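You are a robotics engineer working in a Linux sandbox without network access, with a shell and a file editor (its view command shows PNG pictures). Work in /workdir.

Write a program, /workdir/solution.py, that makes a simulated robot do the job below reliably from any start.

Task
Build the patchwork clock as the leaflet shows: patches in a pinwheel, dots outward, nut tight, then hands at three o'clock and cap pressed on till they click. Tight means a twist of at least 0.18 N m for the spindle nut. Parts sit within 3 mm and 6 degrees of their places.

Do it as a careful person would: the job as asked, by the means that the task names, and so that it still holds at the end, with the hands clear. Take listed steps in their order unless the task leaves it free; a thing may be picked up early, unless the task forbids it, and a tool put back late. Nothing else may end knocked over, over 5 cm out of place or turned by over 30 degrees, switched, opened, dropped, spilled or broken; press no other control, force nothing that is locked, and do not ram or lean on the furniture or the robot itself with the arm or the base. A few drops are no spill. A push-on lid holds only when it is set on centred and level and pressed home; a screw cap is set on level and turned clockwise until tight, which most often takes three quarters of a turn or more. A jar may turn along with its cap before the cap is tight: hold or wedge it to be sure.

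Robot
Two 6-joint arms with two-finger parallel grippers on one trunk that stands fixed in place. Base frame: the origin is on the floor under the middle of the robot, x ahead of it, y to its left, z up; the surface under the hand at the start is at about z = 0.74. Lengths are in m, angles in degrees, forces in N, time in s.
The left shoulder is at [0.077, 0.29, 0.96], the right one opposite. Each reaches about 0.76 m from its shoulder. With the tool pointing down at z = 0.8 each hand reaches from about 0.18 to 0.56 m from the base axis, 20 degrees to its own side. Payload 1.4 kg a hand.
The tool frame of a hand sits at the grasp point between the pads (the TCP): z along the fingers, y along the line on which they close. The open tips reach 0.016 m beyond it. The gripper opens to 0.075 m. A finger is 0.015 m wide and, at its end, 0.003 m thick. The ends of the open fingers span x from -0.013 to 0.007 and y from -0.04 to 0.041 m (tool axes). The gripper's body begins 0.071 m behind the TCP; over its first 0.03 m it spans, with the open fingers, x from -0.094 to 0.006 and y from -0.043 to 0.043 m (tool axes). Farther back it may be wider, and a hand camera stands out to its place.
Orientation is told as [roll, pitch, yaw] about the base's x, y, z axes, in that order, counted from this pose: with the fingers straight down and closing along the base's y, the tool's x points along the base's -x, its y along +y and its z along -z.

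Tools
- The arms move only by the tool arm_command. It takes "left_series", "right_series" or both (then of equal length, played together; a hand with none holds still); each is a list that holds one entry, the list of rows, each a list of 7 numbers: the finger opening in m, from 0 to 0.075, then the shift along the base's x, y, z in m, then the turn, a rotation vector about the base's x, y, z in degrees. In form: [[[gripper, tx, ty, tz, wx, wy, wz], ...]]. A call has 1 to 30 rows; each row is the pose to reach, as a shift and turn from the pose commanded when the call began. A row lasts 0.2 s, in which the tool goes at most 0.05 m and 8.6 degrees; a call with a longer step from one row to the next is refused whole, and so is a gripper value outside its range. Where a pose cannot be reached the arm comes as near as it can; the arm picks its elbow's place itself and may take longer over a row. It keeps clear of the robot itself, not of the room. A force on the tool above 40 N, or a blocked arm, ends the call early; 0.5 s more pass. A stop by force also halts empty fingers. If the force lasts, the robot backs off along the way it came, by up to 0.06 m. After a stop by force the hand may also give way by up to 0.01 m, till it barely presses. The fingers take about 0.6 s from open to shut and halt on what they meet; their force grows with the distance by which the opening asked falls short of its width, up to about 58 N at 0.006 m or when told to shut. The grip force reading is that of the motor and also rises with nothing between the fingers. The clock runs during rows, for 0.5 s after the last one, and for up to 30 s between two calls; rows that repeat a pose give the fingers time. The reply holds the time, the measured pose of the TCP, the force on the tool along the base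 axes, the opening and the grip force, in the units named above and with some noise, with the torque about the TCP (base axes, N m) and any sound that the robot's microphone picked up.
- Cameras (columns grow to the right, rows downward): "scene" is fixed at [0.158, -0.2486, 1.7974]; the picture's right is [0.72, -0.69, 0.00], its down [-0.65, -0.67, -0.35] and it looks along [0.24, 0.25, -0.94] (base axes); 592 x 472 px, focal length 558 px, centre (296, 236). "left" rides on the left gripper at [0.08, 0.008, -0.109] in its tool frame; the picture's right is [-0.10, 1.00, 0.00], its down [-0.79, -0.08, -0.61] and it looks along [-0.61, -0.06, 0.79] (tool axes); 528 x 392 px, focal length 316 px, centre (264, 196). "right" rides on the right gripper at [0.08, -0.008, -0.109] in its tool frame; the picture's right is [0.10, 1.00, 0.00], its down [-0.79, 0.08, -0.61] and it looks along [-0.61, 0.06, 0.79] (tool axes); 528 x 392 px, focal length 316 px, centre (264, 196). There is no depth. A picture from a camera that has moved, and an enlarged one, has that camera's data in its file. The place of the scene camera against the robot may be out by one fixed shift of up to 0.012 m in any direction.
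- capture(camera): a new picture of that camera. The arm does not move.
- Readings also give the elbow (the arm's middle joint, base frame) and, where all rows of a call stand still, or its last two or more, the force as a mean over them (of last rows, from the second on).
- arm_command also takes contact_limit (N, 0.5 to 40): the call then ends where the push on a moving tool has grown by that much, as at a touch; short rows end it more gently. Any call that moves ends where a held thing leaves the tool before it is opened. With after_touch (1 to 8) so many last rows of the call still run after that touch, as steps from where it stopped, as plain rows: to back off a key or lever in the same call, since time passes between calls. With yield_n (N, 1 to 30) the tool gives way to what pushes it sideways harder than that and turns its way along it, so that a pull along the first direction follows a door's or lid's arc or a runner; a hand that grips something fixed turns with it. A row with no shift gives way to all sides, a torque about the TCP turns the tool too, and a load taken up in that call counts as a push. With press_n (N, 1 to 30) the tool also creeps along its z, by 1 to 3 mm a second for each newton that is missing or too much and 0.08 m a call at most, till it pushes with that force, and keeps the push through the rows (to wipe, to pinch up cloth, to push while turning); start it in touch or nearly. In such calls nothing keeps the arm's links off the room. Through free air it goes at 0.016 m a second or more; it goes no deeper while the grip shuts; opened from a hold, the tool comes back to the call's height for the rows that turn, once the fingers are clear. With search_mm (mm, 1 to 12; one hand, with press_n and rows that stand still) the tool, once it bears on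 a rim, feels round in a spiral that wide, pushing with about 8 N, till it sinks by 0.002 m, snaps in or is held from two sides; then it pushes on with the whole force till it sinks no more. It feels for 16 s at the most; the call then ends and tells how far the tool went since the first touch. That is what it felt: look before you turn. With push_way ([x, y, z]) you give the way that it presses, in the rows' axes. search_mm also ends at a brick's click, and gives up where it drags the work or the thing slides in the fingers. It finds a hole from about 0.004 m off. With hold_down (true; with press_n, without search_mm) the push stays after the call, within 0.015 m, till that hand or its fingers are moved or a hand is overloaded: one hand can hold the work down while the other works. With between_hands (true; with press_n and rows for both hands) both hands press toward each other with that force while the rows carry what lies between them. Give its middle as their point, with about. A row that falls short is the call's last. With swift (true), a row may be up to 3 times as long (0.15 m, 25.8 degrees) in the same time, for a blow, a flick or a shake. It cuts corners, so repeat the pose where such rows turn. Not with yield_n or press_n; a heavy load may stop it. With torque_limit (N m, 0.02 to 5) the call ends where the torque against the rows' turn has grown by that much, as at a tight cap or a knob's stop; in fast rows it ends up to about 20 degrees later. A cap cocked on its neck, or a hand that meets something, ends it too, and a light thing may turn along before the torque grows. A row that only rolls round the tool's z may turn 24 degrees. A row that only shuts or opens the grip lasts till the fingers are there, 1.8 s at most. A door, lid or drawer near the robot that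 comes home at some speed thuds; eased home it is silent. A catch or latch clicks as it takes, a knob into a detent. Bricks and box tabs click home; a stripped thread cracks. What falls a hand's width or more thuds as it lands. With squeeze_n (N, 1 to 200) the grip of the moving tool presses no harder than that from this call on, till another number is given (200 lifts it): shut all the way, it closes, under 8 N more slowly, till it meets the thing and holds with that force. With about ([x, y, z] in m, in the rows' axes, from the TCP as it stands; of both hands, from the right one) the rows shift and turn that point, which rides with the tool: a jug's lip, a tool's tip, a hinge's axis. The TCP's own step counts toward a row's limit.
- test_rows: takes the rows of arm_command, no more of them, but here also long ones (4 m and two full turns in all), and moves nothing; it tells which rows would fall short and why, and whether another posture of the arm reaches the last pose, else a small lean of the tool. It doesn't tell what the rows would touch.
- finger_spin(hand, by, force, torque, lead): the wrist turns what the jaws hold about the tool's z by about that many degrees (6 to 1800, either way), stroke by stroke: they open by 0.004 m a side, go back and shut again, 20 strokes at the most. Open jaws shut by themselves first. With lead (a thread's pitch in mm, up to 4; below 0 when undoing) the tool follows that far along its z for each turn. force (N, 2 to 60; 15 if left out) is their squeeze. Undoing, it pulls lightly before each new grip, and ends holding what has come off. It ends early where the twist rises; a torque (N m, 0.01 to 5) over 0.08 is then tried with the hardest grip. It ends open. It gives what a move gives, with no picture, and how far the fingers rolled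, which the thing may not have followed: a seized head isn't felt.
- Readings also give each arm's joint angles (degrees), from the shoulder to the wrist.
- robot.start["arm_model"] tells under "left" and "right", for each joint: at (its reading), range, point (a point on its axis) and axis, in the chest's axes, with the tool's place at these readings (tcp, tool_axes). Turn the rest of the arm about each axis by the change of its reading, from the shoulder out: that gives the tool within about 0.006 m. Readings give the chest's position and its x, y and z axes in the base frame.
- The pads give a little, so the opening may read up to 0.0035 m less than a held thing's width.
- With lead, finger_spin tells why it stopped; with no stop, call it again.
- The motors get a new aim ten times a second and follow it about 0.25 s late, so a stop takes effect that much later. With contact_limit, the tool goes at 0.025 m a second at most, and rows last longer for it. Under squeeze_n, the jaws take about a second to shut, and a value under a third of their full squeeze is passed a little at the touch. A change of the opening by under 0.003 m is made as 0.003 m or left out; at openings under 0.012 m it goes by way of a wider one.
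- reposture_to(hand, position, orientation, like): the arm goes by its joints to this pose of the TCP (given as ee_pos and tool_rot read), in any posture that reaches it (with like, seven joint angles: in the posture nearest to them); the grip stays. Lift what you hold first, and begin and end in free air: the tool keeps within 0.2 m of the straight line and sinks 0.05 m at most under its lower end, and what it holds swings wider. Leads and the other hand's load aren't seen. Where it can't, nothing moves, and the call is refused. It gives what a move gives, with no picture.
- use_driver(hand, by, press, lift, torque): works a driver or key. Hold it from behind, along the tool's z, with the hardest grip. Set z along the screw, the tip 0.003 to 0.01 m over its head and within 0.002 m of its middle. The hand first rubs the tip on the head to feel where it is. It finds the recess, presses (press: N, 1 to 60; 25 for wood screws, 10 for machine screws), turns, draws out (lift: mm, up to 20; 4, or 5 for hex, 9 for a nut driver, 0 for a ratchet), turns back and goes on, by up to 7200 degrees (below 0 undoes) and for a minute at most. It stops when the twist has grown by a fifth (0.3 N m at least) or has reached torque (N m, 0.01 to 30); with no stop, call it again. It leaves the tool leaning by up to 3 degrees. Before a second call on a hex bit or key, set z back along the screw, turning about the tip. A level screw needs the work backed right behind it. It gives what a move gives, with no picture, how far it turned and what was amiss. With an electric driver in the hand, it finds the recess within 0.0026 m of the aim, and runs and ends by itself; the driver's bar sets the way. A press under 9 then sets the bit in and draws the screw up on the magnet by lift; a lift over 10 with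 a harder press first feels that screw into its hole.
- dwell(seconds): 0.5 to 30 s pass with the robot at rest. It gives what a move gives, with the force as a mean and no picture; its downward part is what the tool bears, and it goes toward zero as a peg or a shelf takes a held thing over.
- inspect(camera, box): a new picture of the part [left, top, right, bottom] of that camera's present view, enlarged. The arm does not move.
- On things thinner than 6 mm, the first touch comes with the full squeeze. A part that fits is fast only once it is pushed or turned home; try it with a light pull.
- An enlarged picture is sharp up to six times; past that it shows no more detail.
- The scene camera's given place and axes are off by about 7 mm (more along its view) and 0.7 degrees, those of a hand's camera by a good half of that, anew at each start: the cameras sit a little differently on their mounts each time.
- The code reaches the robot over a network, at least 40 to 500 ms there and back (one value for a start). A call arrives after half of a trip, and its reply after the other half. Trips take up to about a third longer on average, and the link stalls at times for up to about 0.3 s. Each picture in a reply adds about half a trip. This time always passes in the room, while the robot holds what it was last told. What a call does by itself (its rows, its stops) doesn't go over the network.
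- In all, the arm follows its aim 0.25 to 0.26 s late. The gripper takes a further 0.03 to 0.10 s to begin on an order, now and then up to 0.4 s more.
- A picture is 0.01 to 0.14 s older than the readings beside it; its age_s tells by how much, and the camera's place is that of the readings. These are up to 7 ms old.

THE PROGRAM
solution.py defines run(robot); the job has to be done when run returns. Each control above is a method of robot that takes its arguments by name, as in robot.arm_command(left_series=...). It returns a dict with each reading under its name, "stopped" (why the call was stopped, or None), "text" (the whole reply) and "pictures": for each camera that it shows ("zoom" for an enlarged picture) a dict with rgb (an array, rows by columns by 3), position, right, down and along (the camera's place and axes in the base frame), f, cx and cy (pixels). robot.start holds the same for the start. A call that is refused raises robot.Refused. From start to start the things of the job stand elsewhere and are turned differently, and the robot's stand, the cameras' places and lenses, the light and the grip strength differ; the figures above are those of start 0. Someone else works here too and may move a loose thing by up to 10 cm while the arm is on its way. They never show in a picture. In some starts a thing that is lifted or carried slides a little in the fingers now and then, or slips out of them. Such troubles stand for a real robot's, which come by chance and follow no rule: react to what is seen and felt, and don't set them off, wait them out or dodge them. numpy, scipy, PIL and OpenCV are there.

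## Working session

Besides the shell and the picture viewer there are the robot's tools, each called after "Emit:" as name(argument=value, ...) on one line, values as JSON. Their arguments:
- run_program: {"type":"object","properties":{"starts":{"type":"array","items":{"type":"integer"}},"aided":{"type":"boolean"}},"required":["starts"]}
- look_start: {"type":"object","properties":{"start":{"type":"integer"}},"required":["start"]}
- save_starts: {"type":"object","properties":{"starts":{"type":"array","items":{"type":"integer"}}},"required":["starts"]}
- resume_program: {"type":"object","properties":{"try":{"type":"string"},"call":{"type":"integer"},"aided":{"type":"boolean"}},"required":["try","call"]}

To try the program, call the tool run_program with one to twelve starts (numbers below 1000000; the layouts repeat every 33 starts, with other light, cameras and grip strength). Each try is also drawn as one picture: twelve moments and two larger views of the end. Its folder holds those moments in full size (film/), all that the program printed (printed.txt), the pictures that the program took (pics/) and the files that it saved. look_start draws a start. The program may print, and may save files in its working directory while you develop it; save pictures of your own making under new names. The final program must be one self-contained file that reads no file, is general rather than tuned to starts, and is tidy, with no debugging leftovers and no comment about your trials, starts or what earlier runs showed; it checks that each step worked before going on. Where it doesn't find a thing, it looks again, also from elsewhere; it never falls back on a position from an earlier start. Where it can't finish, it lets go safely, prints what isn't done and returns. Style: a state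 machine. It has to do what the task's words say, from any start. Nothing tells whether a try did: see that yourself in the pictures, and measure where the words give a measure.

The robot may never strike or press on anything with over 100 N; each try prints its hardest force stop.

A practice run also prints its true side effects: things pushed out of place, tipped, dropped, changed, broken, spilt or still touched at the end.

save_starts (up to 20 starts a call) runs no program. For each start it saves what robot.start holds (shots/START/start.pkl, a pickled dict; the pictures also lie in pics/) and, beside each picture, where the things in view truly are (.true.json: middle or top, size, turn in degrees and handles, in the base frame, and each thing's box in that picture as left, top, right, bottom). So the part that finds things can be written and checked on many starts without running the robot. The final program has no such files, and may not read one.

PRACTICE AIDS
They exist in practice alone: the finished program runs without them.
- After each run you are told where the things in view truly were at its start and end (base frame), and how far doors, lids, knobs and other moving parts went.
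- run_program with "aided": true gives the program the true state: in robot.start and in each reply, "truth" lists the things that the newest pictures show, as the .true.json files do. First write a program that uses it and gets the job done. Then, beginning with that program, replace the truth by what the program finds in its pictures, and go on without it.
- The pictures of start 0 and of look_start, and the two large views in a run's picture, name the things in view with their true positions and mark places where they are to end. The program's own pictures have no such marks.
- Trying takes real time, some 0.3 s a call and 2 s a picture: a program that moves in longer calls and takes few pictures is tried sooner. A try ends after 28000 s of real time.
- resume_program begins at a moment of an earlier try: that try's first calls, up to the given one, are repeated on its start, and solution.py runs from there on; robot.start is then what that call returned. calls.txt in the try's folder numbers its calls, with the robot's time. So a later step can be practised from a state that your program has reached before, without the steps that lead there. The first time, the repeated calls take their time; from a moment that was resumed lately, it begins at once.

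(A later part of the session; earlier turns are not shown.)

```bash
cd /workdir; wc -l src/*.py; cat src/c_vision.py
```

```text
   159 src/a_geometry.py
   239 src/b_shapes.py
   356 src/c_vision.py
   300 src/d_arm.py
   351 src/e_world.py
   297 src/f_plan.py
   650 src/g_job.py
    81 src/trace_dev.py
  2433 total
from b_shapes import *  #DEV


# ---------------------------------------------------------------- seeing

# Range of hue, weights of log red, green and blue that give the strength, and its least value.
COLOURS = {
    "red": ((-25, 10), (1, -1, 0), 0.45),
    "glossy red": ((-25, 30), (1, -1, 0), 0.3),
    "brown": ((8, 31), (2, -2, 0), 0.5),
    "brass": ((22, 60), (0.4, 0.4, -0.8), 0.5),
    "yellow": ((38, 64), (0, 1, -1), 0.5),
    "green": ((95, 157), (-1, 1, 0), 0.25),
    "teal": ((158, 200), (-1, 1, 0), 0.35),
    "blue": ((205, 245), (-1, 0, 1), 0.45),
}
BLACKEST_OTHER = 0.62
MOST_TINT = 1.0


def sample(image, pixels):
    pixels = pixels.astype(np.float32)
    return cv2.remap(image, pixels[..., 0], pixels[..., 1], cv2.INTER_LINEAR, borderMode=cv2.BORDER_REPLICATE)


class View:
    """A picture, the camera's pose in the room, and the bodies that hide things from it."""

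    def __init__(self, picture, camera, gripper):
        self.rgb = np.ascontiguousarray(picture["rgb"], np.uint8)
        self.image = cv2.GaussianBlur(self.rgb.astype(np.float32), (0, 0), 0.8)
        self.f, self.centre = picture["f"], np.array([picture["cx"], picture["cy"]]) - 0.5
        self.size = np.array(self.rgb.shape[1::-1])
        self.camera, self.gripper, self.blockers = camera, gripper, gripper
        self._strengths = {}

    def behind(self, hulls):
        """The same view, allowing for more bodies of the room that hide things."""
        view, into_camera = copy.copy(self), inv(self.camera)
        view.blockers = self.gripper + [hull.moved(into_camera) for hull in hulls]
        return view

    def project(self, points):
        return self.f * points[..., :2] / np.maximum(points[..., 2:], 1.0) + self.centre

    def rays(self, pixels):
        flat = (np.asarray(pixels, float) - self.centre) / self.f
        return unit(np.concatenate([flat, np.ones_like(flat[..., :1])], -1))

    def on_level(self, pixels, z):
        """Where the pixels' rays meet the level z of the room."""
        rays, eye = self.rays(pixels) @ self.camera[:3, :3].T, self.camera[:3, 3]
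        return eye + rays * (z - eye[2]) / np.minimum(rays[..., 2:], -1e-3)

    def contains(self, pixels, margin=4):
        return ((pixels > margin) & (pixels < self.size - 1 - margin)).all(-1)

    def strength(self, colour):
        """How strongly each pixel shows a colour, and the least that a thing of that colour shows."""
        if colour not in self._strengths:
            if colour in COLOURS:
                (low, high), weights, least = COLOURS[colour]
                hue = cv2.cvtColor(self.image, cv2.COLOR_RGB2HSV)[..., 0]
                gate = np.clip(((high - low) / 2 + 3 - np.abs(wrap(hue - (low + high) / 2))) / 3, 0, 1)
                value = gate * cv2.transform(cv2.log(self.image + 10), np.array([weights], np.float32))
            elif colour == "black":
                red, green, blue = cv2.split(cv2.log((self.image + 10) / 265))
                lightest = np.maximum(red, green)
                tint = np.maximum(lightest, blue) - np.minimum(np.minimum(red, green), blue)
                value, least = -lightest * np.clip((MOST_TINT - tint) / 0.4, 0.2, 1), BLACKEST_OTHER
            else:
                value, least = cv2.log((self.image[..., 0] + 10) / 265), -1.6
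            self._strengths[colour] = value, least
        return self._strengths[colour]

    def paint(self, canvas, corners, value, origin=(0, 0), scale=1.0):
        pixels = np.clip((self.project(corners) - origin) * scale, -2e4, 2e4)
        cv2.fillConvexPoly(canvas, cv2.convexHull(np.rint(pixels * 8).astype(np.int32)), value, shift=3)

    def hidden(self):
        if "hidden" not in self._strengths:
            mask = np.zeros(self.rgb.shape[:2], np.uint8)
            for hull in self.gripper:
                self.paint(mask, hull.corners, 1)
            self._strengths["hidden"] = cv2.dilate(mask, np.ones((int(self.f / 70) | 1,) * 2, np.uint8)) > 0
        return self._strengths["hidden"]

    def shows(self, points):
        """Whether each point of the room is in the picture and not behind the gripper."""
        pixels = self.project(apply(inv(self.camera), points))
        column, row = np.clip(pixels, 0, self.size - 1).astype(int).T
        return self.contains(pixels) & ~self.hidden()[row, column]

    def colour_at(self, colour, points):
        strength, least = self.strength(colour)
        return sample(strength, self.project(apply(inv(self.camera), points))[None])[0] > least

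    def draw(self, shape, T, origin, scale, size):
        """A small picture of the labels that the shape would show."""
        canvas, eye = np.zeros((size, size), np.uint8), inv(T)[:3, 3]
        order = range(len(shape.pieces))
        for i in order if eye[2] > 0 else reversed(order):
            self.paint(canvas, apply(T, shape.pieces[i].corners), shape.labels[i], origin, scale)
        for corners, normal, label in shape.marks:
            if label == LIGHT and (eye - corners[0]) @ normal > 0:
                self.paint(canvas, apply(T, corners), label, origin, scale)
        return canvas


class Edges:
    """The edges of a shape at a pose, each matched to the likeliest edge of the picture near it."""

    def __init__(self, view, shape, T, reach):
        points, tangent, out, kind, weight, glossy = shape.visible_edges(T)
        pixels = view.project(points)
        rays, distance = unit(points), norm(points, axis=1)
        keep = view.contains(pixels) & (first_hit(view.blockers, rays, 0.5) > distance)
        if shape.colour == "black":
            on_black = np.isfinite(first_hit([hull for hull in view.blockers if hull.black], rays, 0.5))
            kind = np.where(on_black, CREASE, kind)
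        self.share_seen = weight[keep].sum() / max(weight.sum(), 1e-9)
        self.points, self.pixels, self.kind, self.weight = points[keep], pixels[keep], kind[keep], weight[keep]
        along = unit(view.project(self.points + 0.1 * tangent[keep]) - self.pixels)
        self.normal = along[:, ::-1] * (1, -1)
        outward = view.project(self.points + 0.1 * out[keep]) - self.pixels
        self.normal *= np.where((self.normal * outward).sum(1) < 0, -1, 1)[:, None]
        self.offset, self.quality, self.coloured = np.zeros((3, len(self.points)))
        if len(self.points):
            self._match(view, shape.edge_colour, along, glossy[keep], reach)

    def _match(self, view, colour, along, glossy, reach):
        window = int(np.clip(reach / 2.5, 3, 8))
        steps = np.arange(-reach - window, reach + window + 1)
        line = self.pixels[:, None] + steps[:, None] * self.normal[:, None]
        profile = sum(sample(view.image, line + k * along[:, None]) for k in (-1.2, 0, 1.2)) / 3
        slope = norm(np.gradient(profile, axis=1), axis=2)
        middle = np.arange(window, len(steps) - window)

        def sides(values):
            total = np.cumsum(np.pad(values, ((0, 0), (1, 0))), axis=1)
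            return ((total[:, middle] - total[:, middle - window]) / window,
                    (total[:, middle + window + 1] - total[:, middle + 1]) / window)

        strength, least = view.strength(colour)
        inner, outer = sides(sample(strength, line))
        light_in, light_out = sides(np.log(profile.min(2) + 10))
        peak, kind = slope[:, middle], self.kind[:, None]
        own = np.clip((inner - least) / 0.15 + 1, 0, 1)
        own_beyond, step = outer > least - 0.1, 4 * peak / (norm(profile[:, middle], axis=2) + 15)
        contrast = np.select([kind == OUTLINE, kind == LIGHT_INSIDE, kind == DARK_INSIDE],
                             [own * (inner - outer), light_in - light_out, light_out - light_in],
                             own * own_beyond * step)
        sheen = glossy[:, None] * (1 - own) * np.clip((np.exp(light_in) - 90) / 30, 0, 1)
        contrast = np.maximum(contrast, sheen * (own_beyond | (kind == OUTLINE)) * np.minimum(step, 0.1))
        quality = np.tanh(contrast / 0.25) * np.clip((peak - 1.0) / 3, 0, 1)
        quality *= (peak >= slope[:, middle - 1]) & (peak > slope[:, middle + 1])
        best = (quality * np.sqrt(peak) * np.exp(-(steps[middle] / reach) ** 2)).argmax(1)
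        rows, at = np.arange(len(best)), middle[best]
        before, here, after = (slope[rows, at + k] for k in (-1, 0, 1))
        self.offset = steps[at] + np.clip((after - before) / np.maximum(4 * here - 2 * (before + after), 1e-6), -1, 1)
        self.quality, self.coloured = quality[rows, best], own[rows, best]

    def jacobian(self, view, origin):
        """Pixels of offset for each millimetre and degree of a step of the pose."""
        depth = self.points[:, 2:]
        shift = np.c_[self.normal, -(self.normal * self.points[:, :2] / depth).sum(1)] * view.f / depth
        return np.c_[shift, np.cross(self.points - origin, shift) * DEG]

    def score(self, tolerance, among=True):
        weight = among * self.weight * np.where(self.kind == CREASE, 0.4, 1)
        found = weight * np.minimum(self.quality / 0.25, 1) * np.exp(-(self.offset / tolerance) ** 2 / 2)
        pale = found @ ((self.kind <= CREASE) & (self.coloured < 0.3))
        sure = found.sum() - pale
        return (sure + min(0.8 * pale, 2 * sure)) / (weight.sum() + 2)


class Fit:
    """The pose of a shape in a camera's frame, refined on the edges of the picture."""

    def __init__(self, view, shape, T, slack, spread=(30, 30)):
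        """Searches up to slack millimetres from T; spread is how far it is likely to be shifted and turned."""
        self.view, self.shape, self.start = view, shape, T
        scale = view.f / max(T[2, 3], 30)
        stiffness = np.diag(np.repeat(spread, 3) ** -2.0)
        reach, self.noise = min(slack * scale, 45), 0.35 + shape.roughness * scale
        last = max(3, int(3 * self.noise))
        reaches = []
        while reach > last:
            reaches.append(int(reach))
            reach *= 0.7
        for reach in reaches + [last] * 3:
            edges = Edges(view, shape, T, reach)
            J, pull, step = edges.jacobian(view, T[:3, 3]), step_between(T, self.start), np.zeros(6)
            for width in np.geomspace(reach * 0.6, max(reach / 6, self.noise), 4):
                weight = edges.weight * edges.quality / (1 + ((edges.offset - J @ step) / width / 1.5) ** 2) ** 2
                weighted = J.T * weight / (2 * width) ** 2
                self.information = weighted @ J
                step = np.linalg.solve(self.information + stiffness, weighted @ edges.offset + stiffness @ pull)
            T = stepped(T, step / max(1, norm(step[3:]) / 10))
        self.T, self.edges = T, Edges(view, shape, T, last)
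        self.score, self.share_seen = self.edges.score(1.5 * self.noise), self.edges.share_seen

    @property
    def in_room(self):
        return self.view.camera @ self.T

    @property
    def body_score(self):
        """The score without the blade of a hand, which any dark line can feign."""
        return self.edges.score(1.5 * self.noise, self.shape.pieces[-1].moved(self.T).distance(self.edges.points) < 1)


def spots(view, colour, level, smallest, largest):
    """The places, at a level of the room, of the sharply bounded spots of a colour and a size in mm2."""
    strength, least = view.strength(colour)
    sharpness = cv2.morphologyEx(strength, cv2.MORPH_GRADIENT, np.ones((3, 3), np.uint8)) * ~view.hidden()
    found = []
    for threshold in least + np.arange(0, 1.5 if colour == "black" else 0.75, 0.12):
        mask = ((strength > threshold) & ~view.hidden()).astype(np.uint8)
        for contour in cv2.findContours(mask, cv2.RETR_LIST, cv2.CHAIN_APPROX_NONE)[0]:
            area, rim = -cv2.contourArea(contour, True), contour[:, 0]
            if area > 12:
                place = view.on_level(rim.mean(0), level)
                if smallest < area * (apply(inv(view.camera), place)[2] / view.f) ** 2 < largest:
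                    found.append((np.percentile(sharpness[rim[:, 1], rim[:, 0]], [20, 50]).mean(), place))
    kept = []
    for clearness, place in sorted(found, key=lambda entry: -entry[0]):
        if clearness > 0.12 and all(norm(place - other) > 18 for other in kept):
            kept.append(place)
    return kept


def edge_field(strength, seen, faint):
    """A field whose sum over a region tells how well sharp edges enclose it."""
    slope_y, slope_x = np.gradient(cv2.GaussianBlur(strength, (0, 0), 1))
    steepness = np.hypot(slope_x, slope_y)
    gain = seen * steepness / (steepness ** 2 + faint ** 2)
    return -np.gradient(slope_x * gain, axis=1) - np.gradient(slope_y * gain, axis=0)


def guesses(view, shape, place, rotations):
    """For each rotation, the pose near a place of the room whose outline fits best; the likeliest first."""
    size, centre = 48, shape.middle
    place = apply(inv(view.camera), place)
    scale = size * place[2] / (view.f * 1.15 * shape.span)
    origin = view.project(place) - size / 2 / scale
    crop = np.c_[np.eye(2) * 3 * scale, 1 + 3 * (size / 2 - origin * scale)]
    strength, least = view.strength(shape.colour)
    strength = cv2.warpAffine(strength, crop, (6 * size, 6 * size), borderMode=cv2.BORDER_REPLICATE)
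    seen = cv2.warpAffine((~view.hidden()).astype(np.uint8), crop, (6 * size, 6 * size))
    field = edge_field(strength, seen * (cv2.dilate(strength, np.ones((7, 7))) > least), 0.04)
    field = cv2.GaussianBlur(cv2.resize(field, (2 * size, 2 * size), interpolation=cv2.INTER_AREA), (0, 0), 0.6)
    found = []
    for R in rotations:
        R = view.camera[:3, :3].T @ R
        T = pose(R, place - R @ centre)
        drawn = (view.draw(shape, T, origin - 1 / (3 * scale), 3 * scale, 3 * size) == BODY).astype(np.float32)
        drawn = cv2.resize(drawn, (size, size), interpolation=cv2.INTER_AREA)
        _, match, _, at = cv2.minMaxLoc(cv2.matchTemplate(field, drawn, cv2.TM_CCORR))
        shift = np.r_[(np.array(at) - size / 2) / scale * place[2] / view.f, 0]
        found.append((match / (np.hypot(*np.gradient(drawn)).sum() + 1) ** 0.6, shifted(T, shift)))
    return [T for _, T in sorted(found, key=lambda entry: -entry[0])]


def followed(view, shape, T, slack, spread=(6, 3)):
    """A fit near a pose in the room; the search is widened up to the slack if a narrow one fails."""
    T = inv(view.camera) @ T
    fit = Fit(view, shape, T, min(slack, 5), spread)
    if slack > 5:
        for shift in at_height(circle(0.7 * slack, 8), 0):
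            if fit.score < 0.55:
                fit = max(fit, Fit(view, shape, shifted(T, shift), 5, spread), key=by_score)
    return fit


def polished(fit):
    """The best of a fit and of new fits begun near it."""
    upward, tilts = fit.T[:3, 2], [(3, np.r_[0, 0, 0, 7 * axis]) for axis in (X, -X, Y, -Y)]
    shifts = [(4, np.r_[shift * upward, 0, 0, 0]) for shift in (6, -6)]
    for slack, step in [(6, np.zeros(6)), *shifts, *tilts, (1.5, np.zeros(6))]:
        if fit.score < 0.85:
            other = Fit(fit.view, fit.shape, stepped(fit.T, step), slack)
            fit = other if other.score > fit.score + 0.03 else fit
    if fit.shape.outline_symmetry < 360:
        poses = [fit.T @ pose(rz(yaw)) for yaw in range(0, 360, fit.shape.outline_symmetry)]
        agreement = np.array([print_agreement(fit.view, fit.shape, T) for T in poses])
        if agreement.max() > max(agreement[0], 0) + 0.25:
            note("  print turned", agreement)  #DEV
            return Fit(fit.view, fit.shape, poses[agreement.argmax()], 3)
    return fit


def print_agreement(view, shape, T):
    """The correlation of the picture's lightness with a shape's light print at a pose."""
    points = apply(T, shape.face)
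    pixels = view.project(points)
    seen = view.contains(pixels) & (first_hit(view.blockers, unit(points), 1) > norm(points, axis=1))
    if seen.sum() < 20 or unit(points.mean(0)) @ T[:3, 2] > -0.15:
        return 0.0
    colours = sample(view.image, pixels[None])[0][seen]
    covariance = np.cov(2 * colours.min(1) - colours.max(1), shape.printed[seen])
    return covariance[0, 1] / math.sqrt((covariance[0, 0] + 50) * (covariance[1, 1] + 0.005))


def fused(T, fits):
    """The pose near T of a carrier, from fits of things that ride on it, each with its play in the carrier's axes."""
    information, pull, axes = np.diag([0.01] * 3 + [0.2] * 3), np.zeros(6), np.kron(np.eye(2), T[:3, :3])
    for fit, play in fits:
        lever = np.eye(6)
        lever[:3, 3:] = np.cross(np.eye(3), fit.start[:3, 3] - T[:3, 3]).T * DEG
        depth = np.r_[unit(fit.T[:3, 3]), 0, 0, 0] * norm(play[:3])
        doubt = axes * play ** 2 @ axes.T + np.outer(depth, depth)
        weight = lever.T @ np.linalg.solve(np.eye(6) + fit.information @ doubt, fit.information)
        information, pull = information + weight @ lever, pull + weight @ step_between(fit.start, fit.T)
    return stepped(T, np.linalg.solve(information, pull))


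def by_score(fit):
    return fit.score


def dark_dots(view):
    """The pixels of small dark dots on a light ground."""
    grey = view.image[..., 0]
    ground = cv2.morphologyEx(grey, cv2.MORPH_CLOSE, np.ones((15, 15), np.uint8))
    mask = ((grey < 0.72 * ground) & (ground > 110) & ~view.hidden()).astype(np.uint8)
    _, _, boxes, middles = cv2.connectedComponentsWithStats(mask)
    width, height, area = boxes[:, 2:].T
    return middles[(area > 2) & (area > 0.45 * width * height) & (np.maximum(width, height) < 16)]


def clock_guesses(view):
    """Poses of the clock, but for a number of quarter turns, that suit the dots in a view."""
    pixels = dark_dots(view)
    places = view.on_level(pixels, CLOCK_FLOOR + RIM_DOTS[0, 2])
    pixels, seen = pixels[on_bench(places)], places[on_bench(places), :2] @ (1, 1j)
    model, found = RIM_DOTS[:, :2] @ (1, 1j), {}
    for (a, b), (i, j) in itertools.product(itertools.permutations(seen, 2), [(0, 1), (1, 2), (0, 2), (1, 3)]):
        factor = (b - a) / (model[j] - model[i])
        if 0.85 < abs(factor) < 1.15:
            gaps = np.abs((a + (model - model[i]) * factor)[:, None] - seen)
            near = gaps.min(1) < 9
            if near.sum() >= 4:
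                found[frozenset(gaps.argmin(1)[near])] = RIM_DOTS[near], pixels[gaps.argmin(1)[near]]
    for points, matched in sorted(found.values(), key=lambda entry: -len(entry[0]))[:4]:
        flat = (matched - view.centre) / view.f
        _, vectors, shifts, _ = cv2.solvePnPGeneric(points, flat, np.eye(3), None, flags=cv2.SOLVEPNP_IPPE)
        for vector, shift in zip(vectors, shifts):
            T = view.camera @ pose(turn(vector.ravel() / DEG), shift.ravel())
            if tilt_of(T) < 14 and abs(T[2, 3] - CLOCK_FLOOR) < 50:
                yield T


def on_bench(points):
    """Whether points lie over the part of the table that is in front of the leaflet."""
    return (points[..., 0] > 160) & (points[..., 0] < 720) & (np.abs(points[..., 1]) < 580)
```

```bash
cd /workdir; cat src/e_world.py
```

```text
from d_arm import *  #DEV


# ---------------------------------------------------------------- the parts and the bench

FASTENED = ("nut", "hand", "cap")
PASSED = 1.6  # how far below a ledge a part must be seen to count as past it
POCKET_LEDGES = {"strip": [(6.0, 0.4)], "patch": [(8.4, 1.2), (6.0, 0.4)]}
SURE = 0.8  # the score from which a sighting is not doubted
PLAY = {"patch": np.array([0.5, 0.5, 0.15, 0.3, 0.3, 1.2]), "nut": np.array([0.2, 0.2, 0.4, 3, 3, 90])}


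class Part:
    """A part, where it is (None while that is unknown) and how it is gripped and seated."""

    def __init__(self, kind, name, shape, seats, tips, hole=0.0, symmetry=360):
        self.kind, self.name, self.shape = kind, name, shape
        self.seats = seats          # poses in the clock's frame, any of which will do
        self.tips = tips            # height of the fingertips over its origin
        self.symmetry = symmetry    # the turn after which it looks the same; 0 if it is round
        self.on_spindle = hole > 0
        # The heights over its seat at which it can catch on the way down, each with the play it has there.
        self.ledges = [(top - seats[0][2, 3], hole - radius) for top, radius in SPINDLE_STEPS
                       if 0 < hole - radius < (5 if top == SPINDLE_TOP else 2.5)] or POCKET_LEDGES[kind]
        self.body = shape.pieces[-1].corners
        self.hub = self.body.mean(0)
        self.foot = shape.corners[:, 2].min()
        self.T = self.seat = self.last_seen = None
        self.belief, self.fastened, self.attempts, self.relays, self.failed_grasps = 0.0, False, 0, 0, []

    def above(self, seat, height=None):
        """A pose on the way down to a seat; without a height, one that is clear of the spindle."""
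        if height is None:
            height = SPINDLE_TOP + 16 - seat[2, 3] - self.foot
        return shifted(seat, height * Z + unit(seat[:3, 3] * (1, 1, 0)) * np.clip(height / 2 - 5, 0, 8))

    def next_ledge(self, height):
        return next((ledge for ledge in self.ledges if ledge[0] < height + PASSED), self.ledges[-1])

    def sits(self, T, seat, eye, most_turn):
        """Whether a pose that is seen from a point, both in the clock's frame, is that of a seat."""
        error, sight = step_between(seat, self.turned_like(T, seat)), unit(T[:3, 3] - eye)
        error[:3] -= sight * np.clip(error[:3] @ sight, -3, 3)
        tilt = 12 if self.on_spindle else 3
        return (np.abs(error) < (1.8, 1.8, 1.2, tilt, tilt, most_turn)).all()

    def across(self, way):
        """The direction in the part's frame that fingers which close roughly one way come to lie along."""
        if self.kind in FASTENED and abs(way[2]) < 0.8:
            return unit(way * (1, 1, 0))
        return np.sign(way) * (np.abs(way) == np.abs(way).max())

    def lies_at(self, T, belief=1.0):
        self.T, self.seat, self.belief = T, None, belief

    def lose(self):
        if self.T is not None:
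            self.last_seen = self.T[:3, 3]
        self.lies_at(None, 0.0)

    def resting_rotations(self, tumbled):
        if tumbled:
            leans = [rx(90), rx(180)]
            if self.symmetry == 360:
                leans += [rx(-90), rx(135), rx(-135), ry(90), ry(-90), ry(18), ry(-18), rx(18), rx(-18)]
        elif self.kind == "hand":
            leans = [rx(a) for a in (0, 40, -40, 90, -90, 180)] + [ry(20), ry(-25)]
        else:
            leans = [rx(a) for a in ((0, 43, -43) if self.kind == "strip" else (0,))]
        return [rz(yaw) @ lean for lean in leans for yaw in range(0, 360 if tumbled else self.symmetry or 1, 10)]

    def turned_like(self, T, other):
        """Of the poses that look the same as T, the one nearest to another."""
        yaw = yaw_of(inv(T) @ other)
        return T @ pose(rz(yaw - wrap(yaw, self.symmetry) if self.symmetry else yaw))

    def upright(self, T):
        """The square and the nut are alike on both faces; a round part is taken to lean along its x."""
        if self.kind in ("square", "nut") and T[2, 2] < 0:
            T = T @ pose(rx(180), 2 * self.shape.middle)
        return T if self.symmetry else T @ pose(rz(math.atan2(T[2, 1], T[2, 0]) / DEG))


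def parts_in_order():
    def seats(x, y, z, yaws):
        return [pose(rz(yaw), rz(yaw) @ (x, y, z)) for yaw in yaws]

    quarters, all_round = range(0, 360, 90), range(0, 360, 15)
    return [
        Part("square", "centre square", square_shape(), seats(0, 0, 0, np.add(quarters, 1.5)), 10, 5.65, 90),
        *[Part("strip", f"strip {i + 1}", strip_shape(), seats(PITCH, 0, 0, quarters), 1.5) for i in range(4)],
        *[Part("patch", f"{colour} patch", patch_shape(colour), seats(PITCH, PITCH, 0, [-90 * i]), 9.5)
          for i, colour in enumerate(("red", "teal", "yellow", "blue"))],
        Part("nut", "nut", nut_shape(), seats(0, 0, 18, all_round), 2, 5.53, 0),
        Part("hand", "hour hand", hand_shape(8.95, 3.88, 32.3, 6.37, 45.85), seats(0, 0, 29, [-90]), 1.5, 3.84),
        Part("hand", "minute hand", hand_shape(7.95, 2.85, 48, 3.9, 67.8), seats(0, 0, 39, [0]), 1.5, 2.86),
        Part("cap", "cap", cap_shape(), seats(0, 0, 49, all_round), 1.5, 1.85, 0),
    ]


class Slab:
    """A level board or bar on which parts lie."""

    def __init__(self, T, half):
        self.T, self.half = T, np.array(half, float)
        across = [np.linspace(-half, half, int(half / 2) + 1) for half in self.half]
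        self.skin = apply(T, at_height(np.array(list(itertools.product(*across))), 0))

    def level(self, points, margin):
        inside = (np.abs(apply(inv(self.T), points)[:, :2]) < self.half + margin).all(1)
        return np.where(inside, self.T[2, 3], TABLE)


class Bench:
    """What is known of the things on the table."""

    CELLS = np.mgrid[150:750:2.0, -550:600:2.0, TABLE + 6:TABLE + 7].T[0].swapaxes(0, 1)
    TAB = at_height(np.array(list(itertools.product((97, 101), (-10, -7, 7, 10)))), -7)

    def __init__(self):
        self.parts, self.clock_shape = parts_in_order(), clock_shape()
        self.clock, self.clock_lost, self.tab_votes = None, True, np.zeros(4)
        self.slabs, self.board_edges = [], np.zeros((2, *self.CELLS.shape[:2]), np.float32)
        self.false_alarms = []

    def bodies(self, but, clock=None):
        """The shapes and poses of the known things but one; the clock may be supposed to be at another pose."""
        clock = self.clock if clock is None else clock
        things = [(part.shape, part.T if part.seat is None else clock @ part.seat) for part in self.parts]
        return [(shape, T) for shape, T in things + [(self.clock_shape, clock)] if T is not None and shape is not but]

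    def hulls(self, but, near, clock=None):
        return [hull for shape, T in self.bodies(but, clock) if norm(T[:3, 3] - near) < 150 for hull in shape.hulls(T)]

    def obstacles(self, but=None):
        return np.vstack([apply(T, shape.skin) for shape, T in self.bodies(but)] + [slab.skin for slab in self.slabs])

    def level(self, points, margin=0.0):
        return np.max([np.full(len(points), TABLE)] + [slab.level(points, margin) for slab in self.slabs], axis=0)

    def over_clock(self, point, margin=0.0):
        return np.abs(apply(inv(self.clock), point)[:2]).max() < 82 + margin

    def near_leaflet(self, points):
        """The leaflet leans back behind the parts board."""
        return (points[:, 0] > self.slabs[1].T[0, 3] + 200 + 0.25 * (points[:, 2] - TABLE)).any()

    def on_leaflet(self, point):
        """Whether a thing that seems to lie at a point is one of the leaflet's pictures."""
        x, y, _ = point - (self.slabs[0].T + self.slabs[1].T)[:3, 3] / 2
        return x > 175 and abs(y) < 250

    def free_seats(self, part):
        taken = [other.seat for other in self.parts if other.seat is not None and other.kind == part.kind == "strip"]
        return [seat for seat in part.seats if all(norm(seat[:3, 3] - T[:3, 3]) > 10 for T in taken)]

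    def seat_near(self, part):
        """The free seat in which a part may be sitting already, if any."""
        T = inv(self.clock) @ part.T
        if part.fastened or part.kind not in FASTENED:
            return next((seat for seat in self.free_seats(part) if norm((seat - T)[:3, 3]) < 8), None)
        return None

    def threaded(self, part, T):
        """Whether the spindle goes through the part at a pose."""
        x, y, z = apply(inv(self.clock), T[:3, 3])
        return part.on_spindle and math.hypot(x, y) < part.body[:, 0].max() - 1 and z < SPINDLE_TOP - 1

    # The clock

    def clock_fit(self, view, clock, slack):
        """Fits the clock near a pose; the patches and the nut that sit on it count within their play."""
        T, seated = inv(view.camera) @ clock, [part for part in self.parts if part.seat is not None]
        things = [(self.clock_shape, np.eye(4), np.zeros(6))]
        things += [(part.shape, part.seat, PLAY[part.kind]) for part in seated if part.kind in PLAY]
        views = [view.behind(self.hulls(shape, clock[:3, 3], clock)) for shape, _, _ in things]
        for reach in (slack, 2)[:len(things)]:
            fits = [Fit(seen, shape, T @ seat, reach, (reach, 2)) for seen, (shape, seat, _) in zip(views, things)]
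            shown = [(fit, play) for fit, (_, _, play) in zip(fits, things) if fit.share_seen > 0.05]
            T = fused(T, [(fit, play) for fit, play in shown if fit.score > 0.5])
        show("clock", *fits)  #DEV
        fits[0].T, fits[0].score = T, np.median([fit.score for fit, _ in shown] or 0)
        return fits[0]

    def adopt_clock(self, fits):
        fit = max((fit for fit in fits if fit.score > 0.55), key=by_score, default=None)
        if fit:
            self.clock, self.clock_lost = levelled(fit.in_room), False
        return fit

    def track_clock(self, view):
        """Looks for the clock where it is thought to be, then anywhere, then on rings round that place."""
        def on_ring(radius, count, slack=5):
            return self.adopt_clock([self.clock_fit(view, shifted(self.clock, shift), slack)
                                     for shift in at_height(circle(radius, count), 0)])

        return on_ring(0, 1, 3) or self.find_clock(view) or on_ring(8, 6) or on_ring(17, 12) or on_ring(26, 18)

    def find_clock(self, view):
        """Looks for the clock anywhere in a view; it is taken to have turned as little as can be."""
        yaw = 0 if self.clock is None else yaw_of(self.clock)
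        return self.adopt_clock(self.clock_fit(view, T @ pose(rz(90 * round(wrap(yaw - yaw_of(T)) / 90))), 4)
                                for T in clock_guesses(view))

    def note_tab(self, fit):
        for quarter in range(4):
            points = apply(fit.in_room @ pose(rz(90 * quarter)), self.TAB)
            self.tab_votes[quarter] += (fit.view.shows(points) * (fit.view.colour_at("red", points) - 0.4)).mean()

    # The boards

    def note_boards(self, view):
        cells = self.CELLS.reshape(-1, 3)
        image = sample(view.image, view.project(apply(inv(view.camera), self.CELLS))) + 10
        rays = unit(apply(inv(view.camera), cells))
        clock = self.clock_shape.pieces[-1].moved(inv(view.camera) @ self.clock)
        seen = (view.shows(cells) & np.isinf(clock.entry(rays, 3))).reshape(image.shape[:2])
        seen = cv2.erode(seen.astype(np.uint8), np.ones((5, 5), np.uint8))
        self.board_edges += edge_field(np.log(image[..., 0]) - 0.7 * np.log(image[..., 2]), seen, 0.02), seen

    def map_boards(self):
        """The patch board lies left of the clock; the parts board, with a bar along its near side, right of it."""
        field = cv2.GaussianBlur(self.board_edges[0] / (self.board_edges[1] + 0.5), (0, 0), 0.8)
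        middles, self.slabs = self.CELLS[80:-80, 80:-80], []
        for half, side in ((100, 1), (115, -1)):
            found = []
            for yaw in range(-20, 21):
                outline = rectangle(half, half) @ rz(yaw)[:2, :2].T / 2 + 80
                drawn = cv2.fillConvexPoly(np.zeros((161, 161), np.float32),
                                           np.rint(outline[:, ::-1] * 8).astype(np.int32), 1, shift=3)
                match = cv2.matchTemplate(field, drawn, cv2.TM_CCORR)
                match *= (middles[..., 1] - self.clock[1, 3]) * side > 80
                found.append((match.max(), yaw, tuple(middles.reshape(-1, 3)[match.argmax()])))
            _, yaw, middle = max(found)
            self.slabs.append(Slab(pose(rz(yaw), middle), (half, half)))
            note("board", max(found)[0], yaw, np.array(middle))  #DEV
        self.slabs.append(Slab(self.slabs[1].T @ pose(p=(-95, 0, 7)), (11, 101)))

    # The loose parts

    def scan(self, arm, wanted=None):
        """Checks the things that an arm's camera shows, and looks there for the missing ones."""
        view = arm.look()
        eye = view.camera[:3, 3]
        if view.shows(apply(self.clock, RIM_DOTS)).sum() >= 4 and angle(eye - self.clock[:3, 3], Z) < 62:
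            self.track_clock(view)
        for part in self.parts:
            if part.T is not None and view.shows(apply(part.T, part.shape.corners)).all():
                behind = view.behind(self.hulls(part.shape, part.T[:3, 3]))
                fit = followed(behind, part.shape, part.T, 12)
                if fit.score < 0.4 and fit.share_seen > 0.8 and angle(eye - part.T[:3, 3], Z) < 65:
                    note("lost", part.name, fit.score)  #DEV
                    part.lose()
        for colour in dict.fromkeys(part.shape.colour for part in self.sought()):
            tumbled = wanted is not None and wanted.shape.colour == colour
            area = np.prod(np.ptp(self.sought(colour)[0].shape.corners, axis=0)[:2])
            places = [place for place in spots(view, colour, TABLE + 14, 0.07 * area, 2.5 * area)
                      if on_bench(place) and not self.on_leaflet(place) and not self.explained(view, place, colour)]
            for place in places[:6]:
                raised = eye + (place - eye) * (CLOCK_FLOOR + 22 - eye[2]) / (place[2] - eye[2])
                for spot in [raised] * int(self.over_clock(raised, 10)) + [place]:
                    if self.sought(colour) and not self.explained(view, spot, colour):
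                        self.identify(arm, spot, self.sought(colour), tumbled)
        show("scan", view=view)  #DEV

    def close_look(self, arm, part, T, slack, spread=(4, 4)):
        """Fits a part near a pose in an enlarged picture."""
        view = arm.zoom(apply(T, part.shape.corners), 6 + slack).behind(self.hulls(part.shape, T[:3, 3]))
        fit = followed(view, part.shape, T, slack, spread)
        if fit.score < 0.55 or fit.body_score < 0.3 or slack > 2:
            fit = polished(fit)
        show(part.name, fit)  #DEV
        return fit

    def recheck_round(self, arm, part, sighted):
        """Maps a part and its neighbours anew; the shift that they have in common is the arm's own error."""
        seen = {part: sighted}
        for other in self.parts:
            if other is not part and other.T is not None:
                T = shifted(other.T, (sighted - part.T)[:3, 3])
                corners = apply(T, other.shape.corners)
                if norm(corners - sighted[:3, 3], axis=1).min() < 60 and arm.shows(corners).mean() > 0.7:
                    fit = self.close_look(arm, other, T, 5)
                    if fit.score > 0.55:
                        seen[other] = other.turned_like(fit.in_room, T)
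                    elif fit.score < 0.3 and fit.share_seen > 0.7:
                        note("lost near", other.name, fit.score)  #DEV
                        other.lose()
        drift = np.median([(T - each.T)[:3, 3] for each, T in seen.items()], axis=0)
        for each, T in seen.items():
            each.T = self.rested(each, shifted(T, -drift))

    def sought(self, colour=None):
        """The parts that are missing or in doubt, the most doubtful first."""
        return sorted((part for part in self.parts if part.seat is None and part.belief < SURE
                       and colour in (None, part.shape.colour)), key=lambda part: part.belief)

    def explained(self, view, place, colour):
        """Whether a spot of colour belongs to a thing that is known already."""
        hulls = [Hull(apply(T, shape.corners)) for shape, T in self.bodies(self.clock_shape)
                 if shape.colour == colour or not self.over_clock(T[:3, 3])]
        hulls += self.clock_shape.hulls(self.clock)[:1]
        into_camera = inv(view.camera)
        ray = unit(apply(into_camera, place))[None]
        return np.isfinite(first_hit([hull.moved(into_camera) for hull in hulls], ray, 2))[0]

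    def identify(self, arm, place, candidates, tumbled):
        """Takes a close look at a place and records the candidate that lies there, if any."""
        view = arm.zoom(place[None], 0.75 * max(part.shape.span for part in candidates) + 6)
        found = []
        for part in {part.shape.span: part for part in reversed(candidates)}.values():
            behind = view.behind(self.hulls(part.shape, place))
            for lean in {False, tumbled}:
                starts = guesses(view, part.shape, place, part.resting_rotations(lean))
                fits = [Fit(behind, part.shape, T, 3) for T in starts[:8 if lean or part.kind == "hand" else 3]]
                fit = max(fits, key=by_score)
                if fit.score > 0.3:
                    fit = polished(fit)
                    found.append((self.credit(part, fit) - 0.05 * lean, fit, part))
                    keep(f"identify {part.name} {lean}", view=fit.view, T=fit.T, belief=found[-1][0], index=self.parts.index(part))  #DEV
                    note("identify", part.name, lean, fit.score, fit.body_score, fit.share_seen, found[-1][0], fit.in_room[:3, 3], tilt_of(fit.in_room))  #DEV
        belief, fit, part = max(found, key=lambda entry: entry[0], default=(0, None, None))
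        show("identify " + candidates[0].name, *[fit] if fit else [], view=view)  #DEV
        if belief > 0.5 and belief > part.belief + 0.08:
            part.lies_at(self.rested(part, part.upright(fit.in_room)), belief)

    def credit(self, part, fit):
        """A fit's score, lessened by what speaks against the part lying so."""
        T, place = fit.in_room, fit.in_room[:3, 3]
        height = apply(T, part.shape.corners)[:, 2].min() - TABLE
        highest = 62 + 25 * self.threaded(part, T) if self.over_clock(place, 10) else 22
        edge_on = part.kind == "nut" and abs(unit(fit.T[:3, 3]) @ fit.T[:3, 2]) < 0.2
        if fit.share_seen < 0.7 or not -14 < height < highest or edge_on or self.on_leaflet(place):
            return 0.0
        alarms = sum(kind == part.kind and norm((place - other)[:2]) < 25 for kind, other in self.false_alarms)
        return min(fit.score, fit.body_score + 0.2) - 0.1 * min(alarms, 2)

    def doubt(self, part):
        """Drops a part from the map, and notes that its place may have been a false alarm."""
        self.false_alarms.append((part.kind, part.T[:3, 3]))
        part.lose()

    def rested(self, part, T):
        """A seen pose, moved up or down until the part rests on what is under it."""
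        if tilt_of(T) < (10 if part.kind == "cap" else 4):
            T = pose(turn_onto(T[:3, 2], Z) @ T[:3, :3], T[:3, 3])
        if self.over_clock(T[:3, 3], 10):
            return T
        points = apply(T, part.shape.skin)
        rises = [(self.level(points, margin) - points[:, 2]).max() for margin in (-5, 5)]
        return shifted(T, Z * np.clip(np.clip(0, *rises), -7, 14))
```

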